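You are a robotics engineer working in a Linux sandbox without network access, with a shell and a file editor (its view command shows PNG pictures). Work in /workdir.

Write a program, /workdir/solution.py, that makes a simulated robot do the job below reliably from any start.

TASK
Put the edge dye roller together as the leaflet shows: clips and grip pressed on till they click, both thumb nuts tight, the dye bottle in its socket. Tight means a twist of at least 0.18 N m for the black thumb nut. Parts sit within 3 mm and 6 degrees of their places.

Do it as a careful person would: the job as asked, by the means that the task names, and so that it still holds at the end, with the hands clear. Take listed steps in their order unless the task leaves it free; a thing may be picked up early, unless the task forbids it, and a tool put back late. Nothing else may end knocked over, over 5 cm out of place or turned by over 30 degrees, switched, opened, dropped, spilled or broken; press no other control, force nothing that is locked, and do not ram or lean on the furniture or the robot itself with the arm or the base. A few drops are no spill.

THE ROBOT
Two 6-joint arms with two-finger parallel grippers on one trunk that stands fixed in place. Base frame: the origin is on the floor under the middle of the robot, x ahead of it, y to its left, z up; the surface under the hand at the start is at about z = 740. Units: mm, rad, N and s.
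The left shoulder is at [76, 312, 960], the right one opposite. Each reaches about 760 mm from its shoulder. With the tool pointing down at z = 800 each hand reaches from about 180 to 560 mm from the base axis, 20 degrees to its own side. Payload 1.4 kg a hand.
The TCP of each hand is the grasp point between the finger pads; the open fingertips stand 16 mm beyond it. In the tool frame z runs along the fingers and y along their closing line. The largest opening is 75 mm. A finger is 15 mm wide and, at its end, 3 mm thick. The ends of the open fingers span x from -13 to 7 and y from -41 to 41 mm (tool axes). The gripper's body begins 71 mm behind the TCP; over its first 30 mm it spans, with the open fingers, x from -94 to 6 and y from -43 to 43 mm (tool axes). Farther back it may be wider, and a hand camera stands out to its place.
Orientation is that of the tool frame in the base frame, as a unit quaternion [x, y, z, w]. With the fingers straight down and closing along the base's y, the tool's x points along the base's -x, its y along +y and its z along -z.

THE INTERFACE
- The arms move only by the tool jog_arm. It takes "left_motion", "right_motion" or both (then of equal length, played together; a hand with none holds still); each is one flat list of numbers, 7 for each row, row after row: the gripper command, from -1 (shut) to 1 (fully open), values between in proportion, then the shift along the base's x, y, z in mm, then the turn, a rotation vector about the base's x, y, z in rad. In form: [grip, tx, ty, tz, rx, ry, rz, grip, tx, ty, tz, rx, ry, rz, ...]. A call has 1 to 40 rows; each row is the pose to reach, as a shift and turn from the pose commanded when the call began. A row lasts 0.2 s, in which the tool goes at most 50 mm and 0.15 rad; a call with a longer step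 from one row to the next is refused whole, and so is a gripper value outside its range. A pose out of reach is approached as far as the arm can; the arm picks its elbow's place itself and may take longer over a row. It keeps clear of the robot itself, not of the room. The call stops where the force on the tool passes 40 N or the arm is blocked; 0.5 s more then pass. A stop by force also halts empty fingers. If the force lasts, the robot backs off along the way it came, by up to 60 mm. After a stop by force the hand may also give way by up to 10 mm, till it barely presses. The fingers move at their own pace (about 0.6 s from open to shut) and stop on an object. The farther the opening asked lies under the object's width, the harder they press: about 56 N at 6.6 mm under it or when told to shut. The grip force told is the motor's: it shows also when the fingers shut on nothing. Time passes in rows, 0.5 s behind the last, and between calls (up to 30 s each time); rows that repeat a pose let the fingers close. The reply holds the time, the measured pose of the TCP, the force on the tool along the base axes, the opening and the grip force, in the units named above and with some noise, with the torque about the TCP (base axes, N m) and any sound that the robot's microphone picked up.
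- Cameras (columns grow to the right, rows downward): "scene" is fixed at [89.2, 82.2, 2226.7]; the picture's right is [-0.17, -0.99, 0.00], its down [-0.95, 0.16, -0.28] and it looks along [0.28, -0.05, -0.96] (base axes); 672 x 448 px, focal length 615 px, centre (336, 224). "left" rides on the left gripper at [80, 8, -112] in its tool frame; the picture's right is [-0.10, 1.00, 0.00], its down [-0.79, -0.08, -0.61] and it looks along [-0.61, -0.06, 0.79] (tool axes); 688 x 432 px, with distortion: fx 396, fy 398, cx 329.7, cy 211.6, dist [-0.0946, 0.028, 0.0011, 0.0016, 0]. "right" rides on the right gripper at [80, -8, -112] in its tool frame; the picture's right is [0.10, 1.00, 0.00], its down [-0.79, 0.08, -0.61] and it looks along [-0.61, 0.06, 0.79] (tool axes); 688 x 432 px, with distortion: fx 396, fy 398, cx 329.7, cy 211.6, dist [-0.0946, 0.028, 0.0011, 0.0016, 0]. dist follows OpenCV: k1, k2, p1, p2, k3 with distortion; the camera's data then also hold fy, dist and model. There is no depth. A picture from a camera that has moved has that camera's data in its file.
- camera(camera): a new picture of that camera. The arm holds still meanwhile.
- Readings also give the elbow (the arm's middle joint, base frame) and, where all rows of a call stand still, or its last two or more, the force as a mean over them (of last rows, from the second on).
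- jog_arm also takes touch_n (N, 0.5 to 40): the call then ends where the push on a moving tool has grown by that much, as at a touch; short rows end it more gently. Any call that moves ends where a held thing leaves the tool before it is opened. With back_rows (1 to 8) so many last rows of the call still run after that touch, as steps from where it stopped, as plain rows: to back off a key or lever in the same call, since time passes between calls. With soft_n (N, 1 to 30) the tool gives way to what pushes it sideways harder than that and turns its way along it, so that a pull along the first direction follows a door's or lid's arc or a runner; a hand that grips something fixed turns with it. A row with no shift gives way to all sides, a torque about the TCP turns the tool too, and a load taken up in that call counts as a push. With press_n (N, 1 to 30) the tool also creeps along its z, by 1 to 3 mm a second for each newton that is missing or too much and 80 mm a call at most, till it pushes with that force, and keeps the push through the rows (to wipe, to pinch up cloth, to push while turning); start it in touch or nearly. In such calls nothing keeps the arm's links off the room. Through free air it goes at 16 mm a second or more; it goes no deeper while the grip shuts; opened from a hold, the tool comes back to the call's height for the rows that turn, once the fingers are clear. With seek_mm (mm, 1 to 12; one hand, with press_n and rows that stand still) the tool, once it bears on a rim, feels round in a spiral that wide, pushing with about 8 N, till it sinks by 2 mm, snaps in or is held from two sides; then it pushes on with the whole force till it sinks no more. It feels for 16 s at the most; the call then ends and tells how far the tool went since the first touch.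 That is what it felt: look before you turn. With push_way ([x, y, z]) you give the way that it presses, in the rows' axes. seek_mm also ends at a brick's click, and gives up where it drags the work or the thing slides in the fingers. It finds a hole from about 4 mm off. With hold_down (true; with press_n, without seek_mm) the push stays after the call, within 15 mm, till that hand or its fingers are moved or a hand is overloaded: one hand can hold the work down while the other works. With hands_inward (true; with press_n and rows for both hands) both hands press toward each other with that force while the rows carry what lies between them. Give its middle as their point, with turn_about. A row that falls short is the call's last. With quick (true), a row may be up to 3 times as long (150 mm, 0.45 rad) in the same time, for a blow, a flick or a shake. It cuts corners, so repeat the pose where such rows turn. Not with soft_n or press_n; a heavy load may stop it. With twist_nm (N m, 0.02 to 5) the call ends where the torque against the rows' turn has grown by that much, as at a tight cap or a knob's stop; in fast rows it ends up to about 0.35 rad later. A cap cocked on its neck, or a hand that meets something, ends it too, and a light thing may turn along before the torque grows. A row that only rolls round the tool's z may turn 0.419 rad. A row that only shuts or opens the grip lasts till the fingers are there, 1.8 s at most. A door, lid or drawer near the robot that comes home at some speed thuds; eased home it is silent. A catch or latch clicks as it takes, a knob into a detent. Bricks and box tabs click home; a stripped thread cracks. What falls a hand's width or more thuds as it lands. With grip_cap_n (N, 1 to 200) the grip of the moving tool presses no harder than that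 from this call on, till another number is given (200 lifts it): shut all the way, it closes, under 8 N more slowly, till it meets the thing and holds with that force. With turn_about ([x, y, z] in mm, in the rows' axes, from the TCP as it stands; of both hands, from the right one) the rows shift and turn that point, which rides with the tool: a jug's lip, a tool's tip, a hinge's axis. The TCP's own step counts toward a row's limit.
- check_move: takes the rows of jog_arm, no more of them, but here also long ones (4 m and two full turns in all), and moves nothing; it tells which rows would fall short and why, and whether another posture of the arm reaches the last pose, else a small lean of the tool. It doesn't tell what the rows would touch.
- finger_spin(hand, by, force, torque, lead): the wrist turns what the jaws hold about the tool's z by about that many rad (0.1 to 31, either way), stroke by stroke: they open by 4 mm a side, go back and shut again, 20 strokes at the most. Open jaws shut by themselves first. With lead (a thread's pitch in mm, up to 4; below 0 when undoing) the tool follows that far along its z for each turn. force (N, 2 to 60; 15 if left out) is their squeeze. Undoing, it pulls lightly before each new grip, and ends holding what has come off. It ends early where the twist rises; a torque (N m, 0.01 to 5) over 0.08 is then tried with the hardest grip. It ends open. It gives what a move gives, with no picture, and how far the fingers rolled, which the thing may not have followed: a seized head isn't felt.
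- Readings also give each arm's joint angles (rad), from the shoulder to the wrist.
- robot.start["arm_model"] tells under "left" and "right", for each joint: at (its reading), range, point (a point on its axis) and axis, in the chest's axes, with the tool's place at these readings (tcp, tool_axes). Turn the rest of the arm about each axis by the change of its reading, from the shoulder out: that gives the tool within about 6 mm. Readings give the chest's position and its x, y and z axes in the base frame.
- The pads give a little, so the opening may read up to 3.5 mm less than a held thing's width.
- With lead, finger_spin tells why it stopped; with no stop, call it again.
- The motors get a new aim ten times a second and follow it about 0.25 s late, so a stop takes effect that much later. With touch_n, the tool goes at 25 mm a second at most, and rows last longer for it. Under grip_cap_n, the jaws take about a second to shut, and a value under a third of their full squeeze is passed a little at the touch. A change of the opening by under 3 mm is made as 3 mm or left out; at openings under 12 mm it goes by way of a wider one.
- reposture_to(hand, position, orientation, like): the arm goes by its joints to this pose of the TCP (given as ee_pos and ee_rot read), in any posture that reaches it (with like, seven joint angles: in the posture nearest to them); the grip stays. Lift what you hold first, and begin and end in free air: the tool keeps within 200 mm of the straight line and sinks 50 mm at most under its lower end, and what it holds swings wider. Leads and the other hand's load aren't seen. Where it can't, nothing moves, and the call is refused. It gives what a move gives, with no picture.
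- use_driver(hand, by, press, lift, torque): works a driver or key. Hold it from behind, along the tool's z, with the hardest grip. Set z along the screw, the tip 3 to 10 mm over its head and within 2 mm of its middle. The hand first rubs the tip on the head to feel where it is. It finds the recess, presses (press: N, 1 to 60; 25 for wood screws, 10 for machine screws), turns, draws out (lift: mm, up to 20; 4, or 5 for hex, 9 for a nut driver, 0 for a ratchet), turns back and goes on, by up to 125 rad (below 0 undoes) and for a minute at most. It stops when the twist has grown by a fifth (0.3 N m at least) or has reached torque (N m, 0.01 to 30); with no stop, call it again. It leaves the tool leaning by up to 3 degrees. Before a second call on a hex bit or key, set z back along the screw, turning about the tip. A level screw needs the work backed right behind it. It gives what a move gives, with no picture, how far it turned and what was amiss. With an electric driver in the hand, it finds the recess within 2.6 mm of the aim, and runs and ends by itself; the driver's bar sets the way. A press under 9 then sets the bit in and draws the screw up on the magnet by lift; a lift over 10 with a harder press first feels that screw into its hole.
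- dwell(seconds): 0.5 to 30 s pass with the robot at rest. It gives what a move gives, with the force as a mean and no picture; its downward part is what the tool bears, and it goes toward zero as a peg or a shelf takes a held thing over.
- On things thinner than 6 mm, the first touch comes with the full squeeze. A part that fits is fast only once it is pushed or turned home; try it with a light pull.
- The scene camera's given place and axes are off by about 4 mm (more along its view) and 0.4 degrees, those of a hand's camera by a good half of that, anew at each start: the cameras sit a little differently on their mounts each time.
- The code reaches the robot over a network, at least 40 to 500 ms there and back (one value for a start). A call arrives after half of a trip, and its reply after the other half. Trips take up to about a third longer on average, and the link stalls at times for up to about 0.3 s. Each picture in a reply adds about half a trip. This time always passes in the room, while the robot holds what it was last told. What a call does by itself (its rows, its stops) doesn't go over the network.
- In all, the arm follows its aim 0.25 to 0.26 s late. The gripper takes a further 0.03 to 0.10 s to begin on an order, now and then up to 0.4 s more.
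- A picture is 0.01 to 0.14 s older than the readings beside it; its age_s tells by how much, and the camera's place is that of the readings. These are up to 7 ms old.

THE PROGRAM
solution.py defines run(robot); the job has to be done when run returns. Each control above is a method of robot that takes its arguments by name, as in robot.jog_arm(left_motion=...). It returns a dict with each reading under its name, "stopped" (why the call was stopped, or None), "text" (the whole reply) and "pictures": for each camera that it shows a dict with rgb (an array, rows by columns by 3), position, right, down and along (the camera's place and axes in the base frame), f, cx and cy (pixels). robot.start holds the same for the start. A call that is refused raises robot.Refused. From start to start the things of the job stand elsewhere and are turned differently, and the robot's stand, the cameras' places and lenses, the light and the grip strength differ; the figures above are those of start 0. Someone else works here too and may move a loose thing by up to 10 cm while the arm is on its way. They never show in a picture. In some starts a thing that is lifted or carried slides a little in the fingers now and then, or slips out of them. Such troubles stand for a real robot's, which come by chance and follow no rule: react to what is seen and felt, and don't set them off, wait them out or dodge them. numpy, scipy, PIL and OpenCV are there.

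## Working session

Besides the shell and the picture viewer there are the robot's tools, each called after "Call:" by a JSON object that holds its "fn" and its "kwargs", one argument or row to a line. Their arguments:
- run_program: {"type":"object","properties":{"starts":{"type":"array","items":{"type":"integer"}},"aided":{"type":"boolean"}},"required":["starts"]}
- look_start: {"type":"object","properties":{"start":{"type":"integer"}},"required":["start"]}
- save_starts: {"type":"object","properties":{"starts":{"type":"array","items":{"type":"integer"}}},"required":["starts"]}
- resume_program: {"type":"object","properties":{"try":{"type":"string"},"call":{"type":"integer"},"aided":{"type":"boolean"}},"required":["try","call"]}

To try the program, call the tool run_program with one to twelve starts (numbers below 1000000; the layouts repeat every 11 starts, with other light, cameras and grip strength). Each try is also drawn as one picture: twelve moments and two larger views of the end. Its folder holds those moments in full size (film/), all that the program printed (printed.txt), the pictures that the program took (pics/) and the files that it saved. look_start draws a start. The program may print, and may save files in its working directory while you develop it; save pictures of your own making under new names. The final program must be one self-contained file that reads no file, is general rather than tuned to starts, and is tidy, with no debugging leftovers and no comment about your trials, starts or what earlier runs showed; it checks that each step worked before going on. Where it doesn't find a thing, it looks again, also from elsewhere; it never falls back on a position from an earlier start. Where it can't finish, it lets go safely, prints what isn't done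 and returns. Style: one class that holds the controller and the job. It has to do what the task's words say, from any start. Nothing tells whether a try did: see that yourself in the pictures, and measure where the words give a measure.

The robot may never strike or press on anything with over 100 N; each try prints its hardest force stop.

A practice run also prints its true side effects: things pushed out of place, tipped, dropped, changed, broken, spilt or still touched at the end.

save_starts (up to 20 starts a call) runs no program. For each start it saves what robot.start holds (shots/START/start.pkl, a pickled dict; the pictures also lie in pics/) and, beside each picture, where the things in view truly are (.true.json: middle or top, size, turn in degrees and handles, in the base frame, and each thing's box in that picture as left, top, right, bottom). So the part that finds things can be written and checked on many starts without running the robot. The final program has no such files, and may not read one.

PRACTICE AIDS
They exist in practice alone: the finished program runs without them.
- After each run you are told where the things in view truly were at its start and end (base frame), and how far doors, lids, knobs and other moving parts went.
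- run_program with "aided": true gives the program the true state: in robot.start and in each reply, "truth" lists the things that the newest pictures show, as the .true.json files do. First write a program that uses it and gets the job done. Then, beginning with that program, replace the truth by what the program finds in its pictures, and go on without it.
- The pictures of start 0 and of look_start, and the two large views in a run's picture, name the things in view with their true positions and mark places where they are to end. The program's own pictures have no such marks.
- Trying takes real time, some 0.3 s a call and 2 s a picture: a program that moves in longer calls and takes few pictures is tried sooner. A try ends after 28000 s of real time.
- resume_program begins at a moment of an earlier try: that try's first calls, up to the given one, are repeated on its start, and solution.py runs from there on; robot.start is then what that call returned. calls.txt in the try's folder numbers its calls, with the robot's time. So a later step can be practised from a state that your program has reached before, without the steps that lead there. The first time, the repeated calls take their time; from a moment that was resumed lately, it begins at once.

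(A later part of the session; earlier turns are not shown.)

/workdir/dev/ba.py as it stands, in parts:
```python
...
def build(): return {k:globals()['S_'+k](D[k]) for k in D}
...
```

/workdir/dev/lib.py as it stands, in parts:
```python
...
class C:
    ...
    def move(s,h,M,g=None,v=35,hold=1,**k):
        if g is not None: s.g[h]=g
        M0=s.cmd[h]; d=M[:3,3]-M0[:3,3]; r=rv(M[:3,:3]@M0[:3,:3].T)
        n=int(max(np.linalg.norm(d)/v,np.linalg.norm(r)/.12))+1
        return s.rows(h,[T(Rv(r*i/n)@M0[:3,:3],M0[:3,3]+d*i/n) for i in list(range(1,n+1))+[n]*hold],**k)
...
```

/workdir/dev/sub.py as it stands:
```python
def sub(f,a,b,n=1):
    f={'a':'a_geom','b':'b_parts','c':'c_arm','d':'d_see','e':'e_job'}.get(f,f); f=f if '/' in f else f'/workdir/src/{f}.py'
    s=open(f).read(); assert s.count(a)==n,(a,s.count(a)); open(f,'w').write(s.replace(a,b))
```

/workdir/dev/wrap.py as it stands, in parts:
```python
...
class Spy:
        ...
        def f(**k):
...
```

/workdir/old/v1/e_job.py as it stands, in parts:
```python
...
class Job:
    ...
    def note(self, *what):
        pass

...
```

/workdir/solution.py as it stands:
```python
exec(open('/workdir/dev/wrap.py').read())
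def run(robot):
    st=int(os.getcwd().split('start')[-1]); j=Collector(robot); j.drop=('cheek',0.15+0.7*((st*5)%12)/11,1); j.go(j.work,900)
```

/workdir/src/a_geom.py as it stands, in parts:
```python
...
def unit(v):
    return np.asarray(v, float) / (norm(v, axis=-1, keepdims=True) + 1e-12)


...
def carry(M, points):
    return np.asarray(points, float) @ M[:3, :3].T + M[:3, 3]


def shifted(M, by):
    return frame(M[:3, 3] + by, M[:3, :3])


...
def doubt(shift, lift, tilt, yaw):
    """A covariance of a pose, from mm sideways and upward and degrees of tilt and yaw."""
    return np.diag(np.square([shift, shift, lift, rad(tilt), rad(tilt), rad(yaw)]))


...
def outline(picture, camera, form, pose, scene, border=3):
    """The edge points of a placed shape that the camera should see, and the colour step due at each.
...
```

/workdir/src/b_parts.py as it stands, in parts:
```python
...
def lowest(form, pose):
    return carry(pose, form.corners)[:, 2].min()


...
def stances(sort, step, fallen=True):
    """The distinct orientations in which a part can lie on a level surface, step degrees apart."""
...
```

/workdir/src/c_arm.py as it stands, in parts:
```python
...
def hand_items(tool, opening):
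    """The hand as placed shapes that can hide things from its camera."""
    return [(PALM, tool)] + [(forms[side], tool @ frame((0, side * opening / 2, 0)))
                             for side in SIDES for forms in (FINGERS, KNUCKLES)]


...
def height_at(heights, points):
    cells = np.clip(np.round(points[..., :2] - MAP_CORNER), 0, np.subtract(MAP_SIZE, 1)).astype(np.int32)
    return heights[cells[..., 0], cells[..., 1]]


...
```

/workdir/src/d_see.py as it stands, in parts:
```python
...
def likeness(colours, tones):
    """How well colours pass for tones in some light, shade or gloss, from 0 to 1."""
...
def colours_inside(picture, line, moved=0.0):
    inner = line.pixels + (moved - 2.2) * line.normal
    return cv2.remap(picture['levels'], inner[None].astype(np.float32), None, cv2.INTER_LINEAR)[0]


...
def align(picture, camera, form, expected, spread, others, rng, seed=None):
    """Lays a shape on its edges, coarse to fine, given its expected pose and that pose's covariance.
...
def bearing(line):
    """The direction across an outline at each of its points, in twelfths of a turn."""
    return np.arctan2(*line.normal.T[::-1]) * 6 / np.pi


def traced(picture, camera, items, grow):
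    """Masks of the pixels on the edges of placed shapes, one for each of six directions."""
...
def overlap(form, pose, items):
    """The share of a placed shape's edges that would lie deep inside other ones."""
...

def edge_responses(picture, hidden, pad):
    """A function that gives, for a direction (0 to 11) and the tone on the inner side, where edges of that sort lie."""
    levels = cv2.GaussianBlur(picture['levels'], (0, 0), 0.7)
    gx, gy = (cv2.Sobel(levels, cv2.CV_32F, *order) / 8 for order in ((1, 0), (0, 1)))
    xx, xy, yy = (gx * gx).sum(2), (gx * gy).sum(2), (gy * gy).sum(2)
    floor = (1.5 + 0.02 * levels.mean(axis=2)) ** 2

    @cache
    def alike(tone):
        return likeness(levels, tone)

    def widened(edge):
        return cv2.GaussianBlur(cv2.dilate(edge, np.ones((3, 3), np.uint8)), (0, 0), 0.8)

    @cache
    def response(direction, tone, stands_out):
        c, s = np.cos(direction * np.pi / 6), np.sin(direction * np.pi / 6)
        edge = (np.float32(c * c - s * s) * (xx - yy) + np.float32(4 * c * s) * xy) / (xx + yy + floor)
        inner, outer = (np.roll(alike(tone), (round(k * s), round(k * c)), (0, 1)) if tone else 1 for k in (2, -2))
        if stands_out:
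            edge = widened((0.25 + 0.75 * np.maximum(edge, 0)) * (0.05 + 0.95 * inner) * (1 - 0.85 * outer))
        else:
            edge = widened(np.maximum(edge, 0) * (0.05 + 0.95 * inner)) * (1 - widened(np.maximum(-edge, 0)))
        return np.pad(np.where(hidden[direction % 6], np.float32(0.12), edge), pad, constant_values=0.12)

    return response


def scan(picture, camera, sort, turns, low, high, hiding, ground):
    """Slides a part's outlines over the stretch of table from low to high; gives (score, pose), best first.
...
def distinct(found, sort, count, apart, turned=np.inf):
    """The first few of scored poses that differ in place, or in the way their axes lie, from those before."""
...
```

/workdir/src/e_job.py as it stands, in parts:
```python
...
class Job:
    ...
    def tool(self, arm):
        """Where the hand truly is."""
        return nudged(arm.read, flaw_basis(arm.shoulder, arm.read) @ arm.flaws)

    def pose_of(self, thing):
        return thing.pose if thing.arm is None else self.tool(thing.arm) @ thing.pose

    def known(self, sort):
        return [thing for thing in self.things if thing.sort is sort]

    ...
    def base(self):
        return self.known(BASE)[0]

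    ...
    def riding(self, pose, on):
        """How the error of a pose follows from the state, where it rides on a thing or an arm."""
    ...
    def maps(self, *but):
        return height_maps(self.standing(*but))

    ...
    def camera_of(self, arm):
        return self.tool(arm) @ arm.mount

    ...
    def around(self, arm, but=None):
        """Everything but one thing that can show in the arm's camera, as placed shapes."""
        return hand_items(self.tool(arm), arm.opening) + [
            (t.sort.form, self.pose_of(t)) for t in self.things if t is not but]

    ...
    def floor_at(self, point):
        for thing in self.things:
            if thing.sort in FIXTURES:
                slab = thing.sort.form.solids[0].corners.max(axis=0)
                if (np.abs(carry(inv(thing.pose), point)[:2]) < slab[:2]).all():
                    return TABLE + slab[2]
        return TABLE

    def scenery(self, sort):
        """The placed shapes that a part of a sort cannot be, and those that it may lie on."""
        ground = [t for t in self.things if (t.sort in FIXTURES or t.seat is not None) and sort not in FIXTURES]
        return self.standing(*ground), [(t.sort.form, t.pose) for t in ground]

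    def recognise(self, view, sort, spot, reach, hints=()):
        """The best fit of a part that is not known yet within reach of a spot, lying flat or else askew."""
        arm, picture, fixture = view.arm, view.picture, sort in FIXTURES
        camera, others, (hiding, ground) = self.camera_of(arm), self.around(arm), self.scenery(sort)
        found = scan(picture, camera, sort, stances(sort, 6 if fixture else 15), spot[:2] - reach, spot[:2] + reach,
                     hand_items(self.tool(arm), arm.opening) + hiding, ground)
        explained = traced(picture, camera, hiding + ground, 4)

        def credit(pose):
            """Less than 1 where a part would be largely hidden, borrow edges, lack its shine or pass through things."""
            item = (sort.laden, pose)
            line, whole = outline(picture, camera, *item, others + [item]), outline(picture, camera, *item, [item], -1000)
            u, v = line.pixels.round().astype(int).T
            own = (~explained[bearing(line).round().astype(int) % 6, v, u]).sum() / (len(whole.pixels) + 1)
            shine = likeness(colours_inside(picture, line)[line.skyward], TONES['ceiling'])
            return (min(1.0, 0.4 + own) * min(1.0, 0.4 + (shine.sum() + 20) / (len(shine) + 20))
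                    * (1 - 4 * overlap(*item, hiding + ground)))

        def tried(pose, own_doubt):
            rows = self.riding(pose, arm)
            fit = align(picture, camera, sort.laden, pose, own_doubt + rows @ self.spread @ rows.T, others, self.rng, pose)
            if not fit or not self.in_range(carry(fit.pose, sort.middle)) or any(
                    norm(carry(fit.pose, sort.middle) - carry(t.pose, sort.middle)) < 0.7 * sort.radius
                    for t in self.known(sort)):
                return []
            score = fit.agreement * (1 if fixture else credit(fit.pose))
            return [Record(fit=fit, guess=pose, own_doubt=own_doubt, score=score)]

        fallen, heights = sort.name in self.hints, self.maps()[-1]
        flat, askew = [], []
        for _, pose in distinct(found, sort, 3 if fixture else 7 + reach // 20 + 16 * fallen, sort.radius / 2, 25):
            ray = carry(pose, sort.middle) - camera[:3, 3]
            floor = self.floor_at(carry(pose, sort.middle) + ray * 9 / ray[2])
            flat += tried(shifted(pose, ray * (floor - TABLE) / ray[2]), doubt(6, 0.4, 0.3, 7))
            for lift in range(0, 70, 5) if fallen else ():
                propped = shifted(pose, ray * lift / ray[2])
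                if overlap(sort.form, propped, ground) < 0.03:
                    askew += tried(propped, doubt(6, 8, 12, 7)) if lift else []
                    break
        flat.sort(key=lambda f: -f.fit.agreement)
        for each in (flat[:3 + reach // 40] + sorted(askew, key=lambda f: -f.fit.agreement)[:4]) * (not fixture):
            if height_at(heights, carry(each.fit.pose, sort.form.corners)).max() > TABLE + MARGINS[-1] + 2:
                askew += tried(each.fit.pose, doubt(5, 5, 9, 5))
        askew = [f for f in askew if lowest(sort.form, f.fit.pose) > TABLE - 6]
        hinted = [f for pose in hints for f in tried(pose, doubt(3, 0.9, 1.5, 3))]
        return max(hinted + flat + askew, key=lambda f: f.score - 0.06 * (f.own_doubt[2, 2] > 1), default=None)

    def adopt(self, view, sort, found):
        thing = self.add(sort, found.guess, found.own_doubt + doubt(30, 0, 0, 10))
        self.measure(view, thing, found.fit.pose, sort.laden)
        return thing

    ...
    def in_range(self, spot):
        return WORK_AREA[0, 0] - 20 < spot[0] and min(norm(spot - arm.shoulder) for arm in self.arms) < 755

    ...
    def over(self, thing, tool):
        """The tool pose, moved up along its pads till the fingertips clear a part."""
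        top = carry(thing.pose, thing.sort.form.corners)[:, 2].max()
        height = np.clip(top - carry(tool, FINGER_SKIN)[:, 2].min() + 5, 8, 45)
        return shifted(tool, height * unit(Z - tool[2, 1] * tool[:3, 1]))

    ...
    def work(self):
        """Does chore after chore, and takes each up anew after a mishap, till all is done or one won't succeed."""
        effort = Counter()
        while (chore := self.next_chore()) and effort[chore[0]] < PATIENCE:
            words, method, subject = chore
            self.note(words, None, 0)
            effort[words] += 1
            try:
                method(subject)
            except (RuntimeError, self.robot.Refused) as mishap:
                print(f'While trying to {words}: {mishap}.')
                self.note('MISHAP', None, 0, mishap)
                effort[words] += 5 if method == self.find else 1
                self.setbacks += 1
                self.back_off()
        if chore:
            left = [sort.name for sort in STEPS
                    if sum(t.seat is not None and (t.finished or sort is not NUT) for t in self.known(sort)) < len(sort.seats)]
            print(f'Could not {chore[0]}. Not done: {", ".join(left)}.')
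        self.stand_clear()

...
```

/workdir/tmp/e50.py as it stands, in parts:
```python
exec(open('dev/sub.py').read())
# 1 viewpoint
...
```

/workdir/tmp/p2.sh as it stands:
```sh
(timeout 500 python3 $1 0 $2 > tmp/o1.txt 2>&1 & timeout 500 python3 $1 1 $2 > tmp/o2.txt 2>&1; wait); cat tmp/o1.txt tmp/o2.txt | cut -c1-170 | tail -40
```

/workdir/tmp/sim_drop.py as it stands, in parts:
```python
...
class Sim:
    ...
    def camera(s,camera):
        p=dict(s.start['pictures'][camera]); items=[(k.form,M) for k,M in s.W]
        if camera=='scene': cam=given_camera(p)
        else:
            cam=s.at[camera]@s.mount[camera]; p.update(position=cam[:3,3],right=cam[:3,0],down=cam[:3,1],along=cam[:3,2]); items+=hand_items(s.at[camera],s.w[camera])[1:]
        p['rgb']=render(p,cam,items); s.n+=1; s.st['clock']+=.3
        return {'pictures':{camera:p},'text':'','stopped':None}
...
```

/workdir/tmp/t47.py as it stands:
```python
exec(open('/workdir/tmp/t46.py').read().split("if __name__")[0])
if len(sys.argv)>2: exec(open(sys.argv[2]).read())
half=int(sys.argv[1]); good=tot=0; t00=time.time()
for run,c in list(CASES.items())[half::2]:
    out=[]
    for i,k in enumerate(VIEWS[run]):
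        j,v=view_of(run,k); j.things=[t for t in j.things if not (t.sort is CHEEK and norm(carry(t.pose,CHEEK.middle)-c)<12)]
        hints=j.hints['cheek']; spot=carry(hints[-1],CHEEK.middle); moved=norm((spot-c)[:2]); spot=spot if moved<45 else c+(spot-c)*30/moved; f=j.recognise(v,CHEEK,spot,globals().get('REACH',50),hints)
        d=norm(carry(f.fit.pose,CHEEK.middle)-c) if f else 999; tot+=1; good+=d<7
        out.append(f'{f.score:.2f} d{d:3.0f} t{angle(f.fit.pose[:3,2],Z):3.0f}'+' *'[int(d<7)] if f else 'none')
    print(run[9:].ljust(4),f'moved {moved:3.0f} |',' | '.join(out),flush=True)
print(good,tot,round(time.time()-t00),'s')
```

```bash
cd /workdir; sed -n 1,256p src/a_geom.py
```

```text
from collections import Counter
from functools import cache
from itertools import product
from types import SimpleNamespace as Record

import cv2
import numpy as np
from scipy.ndimage import gaussian_filter1d
from scipy.spatial import ConvexHull
from scipy.spatial.transform import Rotation

X, Y, Z = np.eye(3)
inv = np.linalg.inv
norm = np.linalg.norm
rad = np.radians


# ---------------------------------------------------------------- geometry

def unit(v):
    return np.asarray(v, float) / (norm(v, axis=-1, keepdims=True) + 1e-12)


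def rot(vector):
    return cv2.Rodrigues(np.array(vector, float))[0]


def turn(axis, degrees):
    return rot(np.asarray(axis) * rad(degrees))


def rotvec(R):
    return Rotation.from_matrix(R[:3, :3]).as_rotvec()


def frame(p=(0, 0, 0), R=None):
    M = np.eye(4)
    M[:3, 3] = p
    if R is not None:
        M[:3, :3] = R
    return M


def carry(M, points):
    return np.asarray(points, float) @ M[:3, :3].T + M[:3, 3]


def shifted(M, by):
    return frame(M[:3, 3] + by, M[:3, :3])


def nudged(M, twist):
    """M turned about its own origin by twist[3:] and shifted by twist[:3] (outer axes)."""
    return frame(M[:3, 3] + twist[:3], rot(twist[3:]) @ M[:3, :3])


def gap(A, B):
    """The twist that takes pose B to pose A."""
    return np.r_[A[:3, 3] - B[:3, 3], rotvec(A[:3, :3] @ B[:3, :3].T)]


def lever(offset):
    """Carries a twist over to a point that lies offset from its own."""
    A = np.eye(6)
    A[:3, 3:] = np.cross(np.eye(3), offset).T
    return A


def in_axes(R):
    return np.kron(np.eye(2), R[:3, :3])


def doubt(shift, lift, tilt, yaw):
    """A covariance of a pose, from mm sideways and upward and degrees of tilt and yaw."""
    return np.diag(np.square([shift, shift, lift, rad(tilt), rad(tilt), rad(yaw)]))


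def distance(A, B):
    """How far apart two poses are, a radian counting as 300 mm."""
    twist = gap(A, B)
    return max(norm(twist[:3]), 300 * norm(twist[3:]))


def heading(v):
    return np.degrees(np.arctan2(v[1], v[0]))


def angle(a, b):
    return np.degrees(np.arccos(np.clip(unit(a) @ unit(b), -1, 1)))


def swing(a, b):
    """The shortest turn that takes direction a to direction b."""
    return turn(unit(np.cross(a, b)), angle(a, b))


# ---------------------------------------------------------------- shapes
# A shape is a union of convex solids, with points sampled along its edges.

TONES = dict(table=(200, 200, 190), ceiling=(170, 170, 165),
             green=(52, 95, 70), wood=(170, 120, 66), red=(175, 48, 43),
             black=(45, 45, 47), blue=(40, 78, 155), brass=(175, 130, 25), cream=(200, 197, 182),
             brown=(52, 32, 28), white=(200, 200, 205), steel=(np.nan,) * 3)


def hull(corners, tone, step=3.0, edges=True):
    corners = np.array(corners, float)
    planes = np.unique(ConvexHull(corners).equations.round(4) + 0.0, axis=0)
    on = np.abs(corners @ planes[:, :3].T + planes[:, 3]) < 0.03
    rows = []
    for i in range(len(planes) if edges else 0):
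        for j in range(i):
            both = corners[on[:, i] & on[:, j]]
            if len(both) == 2:
                n = max(1, round(norm(both[1] - both[0]) / step))
                for s in (np.arange(n) + 0.5) / n:
                    rows.append([both[0] + s * (both[1] - both[0]), unit(both[1] - both[0]),
                                 planes[i, :3], planes[j, :3]])
    middle = corners.mean(axis=0)
    return Record(planes=planes, corners=corners, tone=tone, rows=np.reshape(rows, (-1, 4, 3)), hole=False,
                  middle=middle, radius=norm(corners - middle, axis=1).max())


def box(xs, ys, zs, tone, step=3.0, edges=True):
    return hull([(x, y, z) for x in xs for y in ys for z in zs], tone, step, edges)


def rod(centre, axis, span, radius, tone, step=3.0, hole=False):
    """A cylinder, or a cone where two radii are given; a hole shows its rims and hides nothing."""
    u = unit(np.cross(axis, Y if abs(axis[2]) > 0.9 else Z))
    v = np.cross(axis, u)
    radii = np.broadcast_to(radius, 2)
    ends = [np.array(centre, float) + s * axis for s in span]

    def spoke(a):
        return np.cos(a) * u + np.sin(a) * v

    def side(a):
        return unit(spoke(a) + axis * (radii[0] - radii[1]) / (span[1] - span[0]))

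    rows = []
    for end, r, sign in zip(ends, radii, (-1, 1)):
        for a in np.linspace(0, 2 * np.pi, max(12, round(2 * np.pi * r / step)), endpoint=False):
            rows.append([end + r * spoke(a), spoke(a + np.pi / 2), sign * axis, -side(a) if hole else side(a)])
    n = max(2, round((span[1] - span[0]) / step))
    for a in np.arange(0 if hole else 30) * np.pi / 15:
        p, q = (end + r * spoke(a) for end, r in zip(ends, radii))
        for s in (np.arange(n) + 0.5) / n:
            rows.append([p + s * (q - p), unit(q - p), side(a - np.pi / 30), side(a + np.pi / 30)])
    corners = [end + r * spoke(a) for end, r in zip(ends, radii) for a in np.arange(12) * np.pi / 6]
    solid = hull(corners, tone, edges=False)
    solid.rows, solid.hole = np.array(rows), hole
    return solid


def rounded_rim(half_length, half_width, height, radius, tone):
    """The outer edges of an open box with rounded corners; like a hole, it hides nothing."""
    solid = hull([((half_length - radius * (1 - np.cos(a))) * s, (half_width - radius * (1 - np.sin(a))) * t, z)
                  for s, t, z, a in product((-1, 1), (-1, 1), (0, height), np.linspace(0, np.pi / 2, 5))], tone)
    solid.hole = True
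    return solid


def set_off(solid, by):
    planes = np.c_[solid.planes[:, :3], solid.planes[:, 3] - solid.planes[:, :3] @ by]
    return Record(planes=planes, corners=solid.corners + by, tone=solid.tone, middle=solid.middle + by,
                  radius=solid.radius)


def depth_in(solid, points):
    return -(points @ solid.planes[:, :3].T + solid.planes[:, 3]).max(axis=-1)


def shape(*parts):
    """Joins solids and drops the edges that the union hides or smooths over."""
    solids = [s for s in parts if not s.hole]
    rows, tones = [], []
    for part in parts:
        p, _, n1, n2 = part.rows.transpose(1, 0, 2)
        keep = np.ones(len(p), bool)
        if not part.hole:
            others = [s for s in solids if s is not part]
            alike = [s for s in others if s.tone == part.tone]

            def inside(a, b, among):
                return sum((depth_in(s, p + 0.2 * (a * n1 + b * n2)) > 0 for s in among), np.zeros(len(p))) > 0

            keep = ~inside(1, 1, others) | (inside(1, -1, others) != inside(-1, 1, others))
            keep &= inside(1, 1, others) | ~(inside(1, -1, alike) | inside(-1, 1, alike))
        rows.append(part.rows[keep])
        tones += [TONES[part.tone]] * keep.sum()
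    corners = np.concatenate([s.corners for s in solids])
    middle = (corners.min(axis=0) + corners.max(axis=0)) / 2
    return Record(solids=solids, rows=np.concatenate(rows), tones=np.reshape(tones, (-1, 3)), corners=corners,
                  middle=middle, radius=norm(corners - middle, axis=1).max())


def first_hits(items, eye, points):
    """Where the rays from eye through points first meet the placed shapes: fraction of the way, and tone."""
    rays = points - eye
    reach = np.full(len(points), np.inf)
    tones = np.tile(np.array(TONES['table'], float), (len(points), 1))
    for form, pose in items:
        start, local = (eye - pose[:3, 3]) @ pose[:3, :3], rays @ pose[:3, :3]
        ways = unit(local)

        def passing(ball):
            to = ball.middle - start
            return np.flatnonzero(to @ to - (ways @ to) ** 2 < ball.radius ** 2)

        for solid in form.solids if len(passing(form)) else ():
            near = passing(solid)
            if not len(near):
                continue
            slope = local[near] @ solid.planes[:, :3].T + 1e-12
            t = -(solid.planes[:, :3] @ start + solid.planes[:, 3]) / slope
            enter = np.where(slope < 0, t, 0).max(axis=1)
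            hit = (enter < np.where(slope > 0, t, np.inf).min(axis=1)) & (enter < reach[near])
            reach[near[hit]] = enter[hit]
            tones[near[hit]] = TONES[solid.tone]
    return reach, tones


# ---------------------------------------------------------------- pictures

def project(picture, camera, points):
    """Pixels and depths of points, seen from the camera pose."""
    c = carry(inv(camera), points)
    depth = np.maximum(c[..., 2], 1.0)
    x, y = np.clip(c[..., 0] / depth, -1.5, 1.5), np.clip(c[..., 1] / depth, -1.5, 1.5)
    k1, k2, p1, p2, k3 = picture.get('dist', np.zeros(5))
    r2 = x * x + y * y
    gain = 1 + r2 * (k1 + r2 * (k2 + r2 * k3))
    u = x * gain + 2 * p1 * x * y + p2 * (r2 + 2 * x * x)
    v = y * gain + p1 * (r2 + 2 * y * y) + 2 * p2 * x * y
    pixels = np.stack([u * picture['f'] + picture['cx'], v * picture.get('fy', picture['f']) + picture['cy']], -1)
    return pixels, c[..., 2]


def sight(picture, camera, pixels):
    """Unit rays through pixels."""
    K = np.array([[picture['f'], 0, picture['cx']], [0, picture.get('fy', picture['f']), picture['cy']], [0, 0, 1]])
    flat = cv2.undistortPoints(np.reshape(pixels, (-1, 1, 2)).astype(float), K,
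                               np.array(picture.get('dist', np.zeros(5)), float))[:, 0]
    return unit(np.c_[flat, np.ones(len(flat))] @ camera[:3, :3].T)


def given_camera(picture):
    axes = np.array([picture['right'], picture['down'], picture['along']]).T
    return frame(picture['position'], Rotation.from_matrix(axes).as_matrix())


def in_frame(picture, pixels, depth, border=3):
    height, width = picture['rgb'].shape[:2]
    return (depth > 30) & (pixels > border).all(-1) & (pixels < (width - border, height - border)).all(-1)
```

```bash
cd /workdir; cat src/c_arm.py; awk 'length>120 && !/self.note\(/ {print FILENAME": "FNR": "$0}' src/*.py
```

```text
# ---------------------------------------------------------------- the arm and its hand

DOWN = np.diag([-1.0, 1.0, -1.0])
UPPER_ARM, FOREARM, WRIST_LINK, ELBOW_BEND, SHOULDER_OUT = 264.0, 252.24, 74.0, 0.2402, 20.0
WRIST_TO_TCP = np.array([44.0, 0.0, 166.3])
LIMITS = np.array([(-1.6, 1.6), (-0.6, 1.9), (0.42, 2.8), (-1.5, 1.5), (-1.5, 1.5), (-2.03, 2.03)])
STIFFNESS = np.array([80.0, 80.0, 80.0, 10.0, 10.0, 10.0])
DRAG = np.array([3.5, -8.0, 8.0, 6.0, -5.0, 5.0]) * 1e-3
FLAW_DOUBT = np.square(np.r_[[rad(1.9)] * 6, [rad(2.4)] * 4, [2.2] * 3, [rad(0.7)] * 3, [1.9 / 300] * 9,
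                             [1.0] * 3, [rad(0.2)] * 3])
FLAWS = len(FLAW_DOUBT)
TRUNK_FRONT, TRUNK_TOP = 160.0, 870.0
HAND_CORNERS = np.array([(x, y * side, z) for side in SIDES for x, y, z in (
    (7, 41, 16), (10, 60, -60), (-102, 60, -45), (-90, 45, -215), (0, 45, -215), (106, 24, -100), (106, 24, -138))], float)
WIDEST = 75.0
FINGERTIP = 16.0
LEAN_STEP = 7.5


def forward(shoulder, q):
    a, b, t = q[1], q[1] + q[2] - ELBOW_BEND, q[1] + q[2] + q[3]
    out = SHOULDER_OUT + UPPER_ARM * np.sin(a) + FOREARM * np.sin(b) + WRIST_LINK * np.sin(t)
    up = UPPER_ARM * np.cos(a) + FOREARM * np.cos(b) + WRIST_LINK * np.cos(t)
    R = rot(Z * q[0]) @ rot(Y * (t - np.pi)) @ rot(X * q[4]) @ rot(Z * q[5]) @ DOWN
    return frame(shoulder + (out * np.cos(q[0]), out * np.sin(q[0]), up) + R @ WRIST_TO_TCP, R)


def inverse(shoulder, poses, offsets=0.0):
    """Joint angles for tool poses, and the room left to the joints' limits and the trunk (negative: out of reach)."""
    R, (low, high) = poses[..., :3, :3], LIMITS.T + offsets
    wrist = poses[..., :3, 3] - R @ WRIST_TO_TCP - shoulder
    az = np.arctan2(wrist[..., 1], wrist[..., 0])
    c, s = np.cos(az), np.sin(az)
    across = c[..., None] * R[..., 1, :] - s[..., None] * R[..., 0, :]
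    t = np.pi + np.arctan2(-c * R[..., 0, 2] - s * R[..., 1, 2], -R[..., 2, 2])
    out = np.hypot(wrist[..., 0], wrist[..., 1]) - SHOULDER_OUT - WRIST_LINK * np.sin(t)
    up = wrist[..., 2] - WRIST_LINK * np.cos(t)
    stretch = (out ** 2 + up ** 2 - UPPER_ARM ** 2 - FOREARM ** 2) / (2 * UPPER_ARM * FOREARM)
    longest = np.cos(low[2] - ELBOW_BEND)
    bend = np.arccos(np.clip(stretch, -1, longest))
    a = np.arctan2(out, up) - np.arctan2(FOREARM * np.sin(bend), UPPER_ARM + FOREARM * np.cos(bend))
    q = np.stack([az, a, bend + ELBOW_BEND, t - a - bend - ELBOW_BEND, np.arcsin(np.clip(across[..., 2], -1, 1)),
                  np.arctan2(-across[..., 0], across[..., 1])], -1)
    room = np.minimum(q - low, high - q)
    room[..., 2] = np.minimum(high[2] - q[..., 2], (longest - stretch) * 2)
    ahead, above = (poses[..., k, 3:] + R[..., k, :] @ HAND_CORNERS.T - edge
                    for k, edge in ((0, TRUNK_FRONT), (2, TRUNK_TOP)))
    return q, np.minimum(room.min(-1), (np.maximum(ahead, above).min(-1) - 25) / 150)


def jacobian(shoulder, q):
    here = forward(shoulder, q)
    outward, across = np.array([np.cos(q[0]), np.sin(q[0]), 0]), np.array([-np.sin(q[0]), np.cos(q[0]), 0])
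    a, b, t = q[1], q[1] + q[2] - ELBOW_BEND, q[1] + q[2] + q[3]
    links = [SHOULDER_OUT * outward] + [size * (np.sin(lean) * outward + np.cos(lean) * Z)
                                        for size, lean in ((UPPER_ARM, a), (FOREARM, b), (WRIST_LINK, t))]
    pivots = shoulder + np.cumsum([np.zeros(3), *links, np.zeros(3)], axis=0)
    axes = np.array([Z, across, across, across, np.sin(t) * Z - np.cos(t) * outward, -here[:3, 2]])
    return np.r_[np.cross(axes, here[:3, 3] - pivots).T, axes.T]


def joint_flaws(shoulder, pose):
    J = jacobian(shoulder, inverse(shoulder, pose)[0])
    return np.c_[J, J[:, 1:5] * J[2, 1:5] / 1000]


@cache
def mid_flaws(*shoulder):
    middle = np.add(shoulder, (340, -50 * np.sign(shoulder[1]), -110))
    return middle, joint_flaws(np.array(shoulder), frame(middle, aimed(0, 10, 0))) * np.repeat((1, 0), 3)[:, None]


def flaw_basis(shoulder, pose):
    """How the true tool pose departs from the read one: by the joints' offsets and sag, by a shift and turn of the
    whole arm, by a warp of its space, and by what is left over here and now."""
    middle, there = mid_flaws(*shoulder)
    warp = np.kron(pose[:3, 3] - middle, np.eye(6, 3))
    return np.c_[joint_flaws(shoulder, pose) - there, np.eye(6), warp, np.eye(6)]


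def within_reach(shoulder, pose):
    """The pose, moved level along the arm and tipped as far as it takes to reach it."""
    if inverse(shoulder, pose)[1] >= 0.015:
        return pose
    outward = unit((pose[:3, 3] - shoulder) * (1, 1, 0))
    shifts, tips = np.arange(-120, 121, 3), np.arange(-24, 25, 1.5)
    tries = np.array([[nudged(pose, np.r_[ORIGIN, np.cross(Z, outward) * rad(tip)])] * len(shifts) for tip in tips])
    tries[..., :3, 3] += np.outer(shifts, outward)
    worth = np.minimum(inverse(shoulder, tries)[1], 0.015) * 1e4 - np.hypot(shifts, 4 * tips[:, None])
    return tries[np.unravel_index(worth.argmax(), worth.shape)]


def eased(length, pace):
    """Fractions of a move, one a row, that speed up to pace mm a row and slow down again."""
    for count in range(1, 200):
        steps = np.minimum(np.minimum(np.arange(count) + 1, count - np.arange(count)) * pace / 3, pace)
        if steps.sum() >= length:
            break
    return np.cumsum(steps) / steps.sum()


def line_to(start, end, pace):
    return [nudged(start, gap(end, start) * s) for s in eased(distance(start, end), pace)]


def aimed(azimuth, pitch, roll):
    return turn(Z, azimuth) @ turn(Y, -pitch) @ turn(Z, roll) @ DOWN


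def finger_shape(side):
    """The part of a finger that the hand's camera sees, with its pad in the plane y = 0."""
    knee = [(7.05, 0.06, -11), (7.05, 7.54, -11), (-29.5, 0.9, -11), (-29.5, 2.9, -11)]
    tip = [(x, y, 16.1) for x in (-5.4, 6.9) for y in (0.06, 2.84)]
    root = [(7.5, 0.06, -50), (7.5, 23.4, -50), (-40.2, 0.9, -30), (-40.2, 2.9, -30)]
    form = shape(hull(np.array(tip + knee) * (1, side, 1), 'black', 1.5),
                 hull(np.array(knee + root) * (1, side, 1), 'black', 3))
    x, z = form.rows[:, 0, 0], form.rows[:, 0, 2]
    seen = (z > -45) & ((z > -27) | (x > 0))
    form.rows, form.tones = form.rows[seen], form.tones[seen]
    return form


FINGERS = {side: finger_shape(side) for side in SIDES}
KNUCKLES = {side: shape(hull(np.array([(x, y, z) for x, z in ((8, -46), (8, -75), (-100, -75), (-100, -40), (-60, -30),
                                                              (-40, -22)) for y in (-0.5, 25 if z < -39 else 6)])
                             * (1, side, 1), 'black', edges=False)) for side in SIDES}
PALM = shape(box((-100, 10), (-64, 64), (-100, -60), 'black', edges=False))


def hand_items(tool, opening):
    """The hand as placed shapes that can hide things from its camera."""
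    return [(PALM, tool)] + [(forms[side], tool @ frame((0, side * opening / 2, 0)))
                             for side in SIDES for forms in (FINGERS, KNUCKLES)]


def along_line(corners, step):
    corners = np.array(corners, float)
    return np.concatenate([np.linspace(a, b, int(norm(b - a) / step) + 2) for a, b in zip(corners, corners[1:])])


def lattice(low, high, step):
    axes = [np.linspace(a, b, int((b - a) / step + 0.999) + 1) for a, b in zip(low, high)]
    return np.stack(np.meshgrid(*axes), -1).reshape(-1, 3)


FINGER_SKIN = np.concatenate([
    along_line([(7, 0, -20), (7, 0, 16), (-5.4, 0, 16), (-30, 0, -10)], 3.5),
    along_line([(7, 7.5, -11), (7, 2.9, 16), (-5.4, 2.9, 16), (-30, 5, -10)], 3.5),
    along_line([(7, 7.5, -11), (8, 24, -52), (9, 24, -70)], 6), along_line([(7, 0, -20), (9, 0, -60)], 8),
    along_line([(-30, 2, -10), (-48, 3, -23), (-68, 4, -33), (-102, 5, -41), (-102, 24, -56), (8, 24, -52)], 7),
    along_line([(-30, 7, -11), (-50, 20, -42)], 7), along_line([(-12, 6, -4), (-20, 21, -45)], 7)])
HAND_SKIN = np.concatenate([
    lattice((-100, -48, -62), (12, 48, -62), 20), lattice((12, -48, -95), (12, 48, -75), 20),
    lattice((-100, -48, -95), (-100, 48, -95), 20), along_line([(-10, 0, -114), (70, 0, -114)], 9),
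    lattice((66, -24, -138), (106, 24, -100), 14), lattice((-90, -45, -215), (0, 45, -125), 45)])


def skin(opening):
    """Points on the hand's outside, in the tool frame."""
    return np.concatenate([(FINGER_SKIN + Y * opening / 2) * (1, side, 1) for side in SIDES] + [HAND_SKIN])


def on_pad(points):
    """Whether points, given in the tool frame, lie within a pad's outline."""
    x, z = points[..., 0], points[..., 2]
    return (x < 6.5) & (z < 15.5) & (z > -14) & (x > z - 20.5)


def grasp(sort, p, pose):
    """A tool pose in a part's frame, with the middle of the pads' hold and a cost for how weak that is."""
    face = lattice(*p.face, 1.5)
    held = face[on_pad(carry(inv(pose), face))]
    extent = np.sqrt(held.var(axis=0).sum()) if len(held) > 3 else 0.0
    points = carry(pose, np.r_[skin(p.width + 3), skin(p.width + 10)])
    points = points[norm(points - sort.middle, axis=1) < sort.radius + 2]
    free = extent > 1.7 and not any((depth_in(solid, points) > -1.2).any() for solid in sort.form.solids)
    return Record(pose=pose, pinch=p, spot=held.mean(axis=0) if len(held) else p.point,
                  cost=p.cost + (3.5 / extent) ** 2 if free else np.inf)


def grasps_of(sort):
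    """All grasps of a part; those that follow each other differ by one step of lean about the closing line."""
    if sort.grasps is None:
        sort.grasps = []
        for p, depth, flip, lean in product(sort.pinches, (1, 3, 5.5, 8.5, 12.5), SIDES, np.arange(0, 360, LEAN_STEP)):
            z = turn(p.axis, lean) @ (X if p.axis[2] else -Z)
            R = np.array([np.cross(p.axis * flip, z), p.axis * flip, z]).T
            sort.grasps.append(grasp(sort, p, frame(p.point - R @ (0.5, 0, FINGERTIP - depth), R)))
    return sort.grasps


# ---------------------------------------------------------------- free space
# What stands on the table is kept as a map of heights, one cell a square millimetre.

MAP_CORNER, MAP_SIZE = np.array([130, -840]), (800, 1680)
MARGINS = (1, 2, 4, 8)


def height_maps(items):
    """The heights of placed shapes, grown by each of MARGINS."""
    tops = np.full(MAP_SIZE, TABLE, np.float32)
    for form, pose in items:
        for solid in form.solids:
            corners = carry(pose, solid.corners)[:, :2] - MAP_CORNER
            (x0, y0), (x1, y1) = (np.clip(np.round(c), 0, MAP_SIZE).astype(int)
                                  for c in (corners.min(axis=0), corners.max(axis=0) + 1))
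            normals = solid.planes[:, :3] @ pose[:3, :3].T
            offsets = solid.planes[:, 3] - normals @ pose[:3, 3]
            x, y = np.arange(x0, x1)[:, None] + MAP_CORNER[0], np.arange(y0, y1) + MAP_CORNER[1]
            top, bottom = np.full((2, x1 - x0, y1 - y0), np.inf) * np.reshape((1, -1), (2, 1, 1))
            for n, d in zip(normals, offsets):
                z = -(n[0] * x + n[1] * y + d) / (n[2] if abs(n[2]) > 1e-4 else 1e-4)
                top, bottom = (top, np.maximum(bottom, z)) if n[2] < -1e-4 else (np.minimum(top, z), bottom)
            tops[x0:x1, y0:y1] = np.maximum(tops[x0:x1, y0:y1], np.where(top > bottom, top, 0))
    return [cv2.dilate(tops, cv2.getStructuringElement(cv2.MORPH_ELLIPSE, (2 * m + 1,) * 2)) + m for m in MARGINS]


def height_at(heights, points):
    cells = np.clip(np.round(points[..., :2] - MAP_CORNER), 0, np.subtract(MAP_SIZE, 1)).astype(np.int32)
    return heights[cells[..., 0], cells[..., 1]]


def clearance(maps, poses, points):
    """For each pose the widest of MARGINS that the points, riding with it, keep from everything; else 0."""
    room = np.zeros(len(poses))
    for first in range(0, len(poses), 500):
        left = np.arange(first, min(first + 500, len(poses)))
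        block = poses[left].astype(np.float32)
        placed = points.astype(np.float32) @ block[:, :3, :3].transpose(0, 2, 1) + block[:, None, :3, 3]
        for margin, heights in zip(MARGINS, maps):
            free = (placed[..., 2] >= height_at(heights, placed)).all(axis=1)
            left, placed = left[free], placed[free]
            room[left] = margin
    return room
src/c_arm.py: 16:     (7, 41, 16), (10, 60, -60), (-102, 60, -45), (-90, 45, -215), (0, 45, -215), (106, 24, -100), (106, 24, -138))], float)
src/e_job.py: 399:             line, whole = outline(picture, camera, *item, others + [item]), outline(picture, camera, *item, [item], -1000)
src/e_job.py: 408:             fit = align(picture, camera, sort.laden, pose, own_doubt + rows @ self.spread @ rows.T, others, self.rng, pose)
src/e_job.py: 571:             grasps = grasps + [Record(pose=inv(thing.pose), pinch=Record(width=thing.arm.width), spot=sort.middle, cost=0)]
src/e_job.py: 908:         ray = unit(carry(inv(self.base.pose), [self.pose_of(thing)[:3, 3], self.camera_of(move.arm)[:3, 3]]).T @ (1, -1))
src/e_job.py: 1167:                     if sum(t.seat is not None and (t.finished or sort is not NUT) for t in self.known(sort)) < len(sort.seats)]
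```

```bash
cd /workdir; python3 - <<'E'
exec(open('dev/sub.py').read())
sub('a',"""TONES = dict(table=(200, 200, 190), ceiling=(170, 170, 165),
             green=(52, 95, 70), wood=(170, 120, 66), red=(175, 48, 43),
             black=(45, 45, 47), blue=(40, 78, 155), brass=(175, 130, 25), cream=(200, 197, 182),
             brown=(52, 32, 28), white=(200, 200, 205), steel=(np.nan,) * 3)""","""TONES = dict(table=(200, 200, 190), ceiling=(170, 170, 165), green=(52, 95, 70), wood=(170, 120, 66),
             red=(175, 48, 43), black=(45, 45, 47), blue=(40, 78, 155), brass=(175, 130, 25), cream=(200, 197, 182),
             brown=(52, 32, 28), white=(200, 200, 205), steel=(np.nan,) * 3)""")
sub('c',"""HAND_CORNERS = np.array([(x, y * side, z) for side in SIDES for x, y, z in (
    (7, 41, 16), (10, 60, -60), (-102, 60, -45), (-90, 45, -215), (0, 45, -215), (106, 24, -100), (106, 24, -138))], float)
""","""HAND_CORNERS = np.array([(x, y * side, z) for side in SIDES for x, y, z in (
    (7, 41, 16), (10, 60, -60), (-102, 60, -45), (-90, 45, -215), (0, 45, -215), (106, 24, -100), (106, 24, -138))])
""")
sub('e',"""            grasps = grasps + [Record(pose=inv(thing.pose), pinch=Record(width=thing.arm.width), spot=sort.middle, cost=0)]
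""","""            present = Record(pose=inv(thing.pose), pinch=Record(width=thing.arm.width), spot=sort.middle, cost=0)
            grasps = grasps + [present]
""")
sub('e',"""        ray = unit(carry(inv(self.base.pose), [self.pose_of(thing)[:3, 3], self.camera_of(move.arm)[:3, 3]]).T @ (1, -1))
""","""        ray = unit((self.pose_of(thing) - self.camera_of(move.arm))[:3, 3]) @ self.base.pose[:3, :3]
""")
sub('e',"""            left = [sort.name for sort in STEPS
                    if sum(t.seat is not None and (t.finished or sort is not NUT) for t in self.known(sort)) < len(sort.seats)]
""","""            done = Counter(t.sort.name for t in self.things if t.seat is not None and (t.finished or t.sort is not NUT))
            left = [sort.name for sort in STEPS if done[sort.name] < len(sort.seats)]
""")
sub('e',"except (RuntimeError, self.robot.Refused) as mishap:","except (RuntimeError, ValueError, self.robot.Refused) as mishap:",2)
s=open('src/e_job.py').read()
a=s.index("    def recognise("); b=s.index("    def adopt(")
s=s[:a]+'''    def recognise(self, view, sort, spot, reach, hints=()):
        """The best fit of a part that is not known yet within reach of a spot: as hinted, lying flat, or askew."""
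        arm, picture, fixture, fallen = view.arm, view.picture, sort in FIXTURES, sort.name in self.hints
        camera, others, (hiding, ground) = self.camera_of(arm), self.around(arm), self.scenery(sort)
        found = scan(picture, camera, sort, stances(sort, 6 if fixture else 15), spot[:2] - reach, spot[:2] + reach,
                     hand_items(self.tool(arm), arm.opening) + hiding, ground)
        explained = traced(picture, camera, hiding + ground, 4)

        def tried(pose, own_doubt):
            rows = self.riding(pose, arm)
            spread = own_doubt + rows @ self.spread @ rows.T
            fit = align(picture, camera, sort.laden, pose, spread, others, self.rng, pose)
            if not fit or not self.in_range(carry(fit.pose, sort.middle)) or any(
                    norm(carry(fit.pose, sort.middle) - carry(t.pose, sort.middle)) < 0.7 * sort.radius
                    for t in self.known(sort)):
                return []
            item, score = (sort.laden, fit.pose), fit.agreement
            if not fixture:
                score *= credit(picture, camera, item, others, explained) * (1 - 4 * overlap(*item, hiding + ground))
            return [Record(fit=fit, guess=pose, own_doubt=own_doubt, score=score)]

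        def best(fits, count):
            return sorted(fits, key=lambda f: -f.fit.agreement)[:0 if fixture else count]

        flat, askew, heights = [], [], self.maps()[-1]
        for _, pose in distinct(found, sort, 3 if fixture else 7 + reach // 20 + 16 * fallen, sort.radius / 2, 25):
            ray = carry(pose, sort.middle) - camera[:3, 3]
            floor = self.floor_at(carry(pose, sort.middle) + ray * 9 / ray[2])
            flat += tried(shifted(pose, ray * (floor - TABLE) / ray[2]), doubt(6, 0.4, 0.3, 7))
            if fallen and (lift := lift_onto(ground, sort.form, pose, ray / ray[2])):
                askew += tried(shifted(pose, ray * lift / ray[2]), doubt(6, 8, 12, 7))
        for each in best(flat, 3 + reach // 40) + best(askew, 4):
            if height_at(heights, carry(each.fit.pose, sort.form.corners)).max() > TABLE + MARGINS[-1] + 2:
                askew += tried(each.fit.pose, doubt(5, 5, 9, 5))
        askew = [f for f in askew if lowest(sort.form, f.fit.pose) > TABLE - 6]
        hinted = [f for pose in hints for f in tried(pose, doubt(3, 0.9, 1.5, 3))]
        return max(hinted + flat + askew, key=lambda f: f.score - 0.06 * (f.own_doubt[2, 2] > 1), default=None)

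'''+s[b:]
open('src/e_job.py','w').write(s)
sub('d','''def edge_responses(''','''def lift_onto(items, form, pose, way):
    """How far a placed shape has to go along a way to lie on top of other ones; 0 if that won't do."""
    return next((lift for lift in range(0, 70, 5) if overlap(form, shifted(pose, way * lift), items) < 0.03), 0)


def credit(picture, camera, item, others, explained):
    """Less than 1 where a placed shape would be largely hidden, borrow explained edges or lack its shine."""
    line, whole = outline(picture, camera, *item, others + [item]), outline(picture, camera, *item, [item], -1000)
    if len(line.pixels) < 12:
        return 0.0
    u, v = line.pixels.round().astype(int).T
    own = (~explained[bearing(line).round().astype(int) % 6, v, u]).sum() / (len(whole.pixels) + 1)
    shine = likeness(colours_inside(picture, line)[line.skyward], TONES['ceiling'])
    return min(1.0, 0.4 + own) * min(1.0, 0.4 + (shine.sum() + 20) / (len(shine) + 20))


def edge_responses(''')
open('dev/build.py','w').write('''import glob,re,ast,collections
head=\'\'\'"""Puts the edge dye roller together.

The hand cameras find the parts by their edges and keep correcting the arms' readings. A planner chooses arm and
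grasp, by way of the table where a part has to be turned over. Parts are let in by touch; every step is checked, and
taken up anew after a mishap.
"""
\'\'\'
s=head+''.join(l for f in sorted(glob.glob('/workdir/src/*.py')) for l in open(f) if not l.strip().startswith('self.note('))
open('/workdir/solution.py','w').write(s)
t=ast.parse(s); used=collections.Counter(re.findall(r'[A-Za-z_]\\w*',s))
print(len(s.splitlines()),'lines; long:',[i+1 for i,l in enumerate(s.splitlines()) if len(l)>120],'once:',[n.name for n in ast.walk(t) if isinstance(n,ast.FunctionDef) and used[n.name]<2]+[n.id for n in ast.walk(t) if isinstance(n,ast.Name) and used[n.id]<2 and isinstance(n.ctx,ast.Store)]+[n.arg for n in ast.walk(t) if isinstance(n,ast.arg) and used[n.arg]<2]+[n.attr for n in ast.walk(t) if isinstance(n,ast.Attribute) and isinstance(n.ctx,ast.Store) and used[n.attr]<2])
''')
E
python3 dev/build.py; bash tmp/p2.sh tmp/t47.py | grep ' s$'
```

```text
2173 lines; long: [] once: ['__init__']
19 23 119 s
14 23 115 s
```

```bash
cd /workdir; (timeout 400 python3 dev/sim.py 6 > tmp/o1.txt 2>&1 & timeout 400 python3 dev/sim.py 1 > tmp/o2.txt 2>&1; wait); tail -5 tmp/o1.txt tmp/o2.txt | cut -c1-200; grep -c . runs/sim6/log.txt; grep 'MISHAP\|END\|Error' runs/sim6/log.txt runs/sim1/log.txt | cut -c1-160
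```

```text
358
runs/sim6/log.txt:[503 1073s] END cpu 77
runs/sim1/log.txt:[532 1167s] END cpu 99
tail: option used in invalid context -- 5
```

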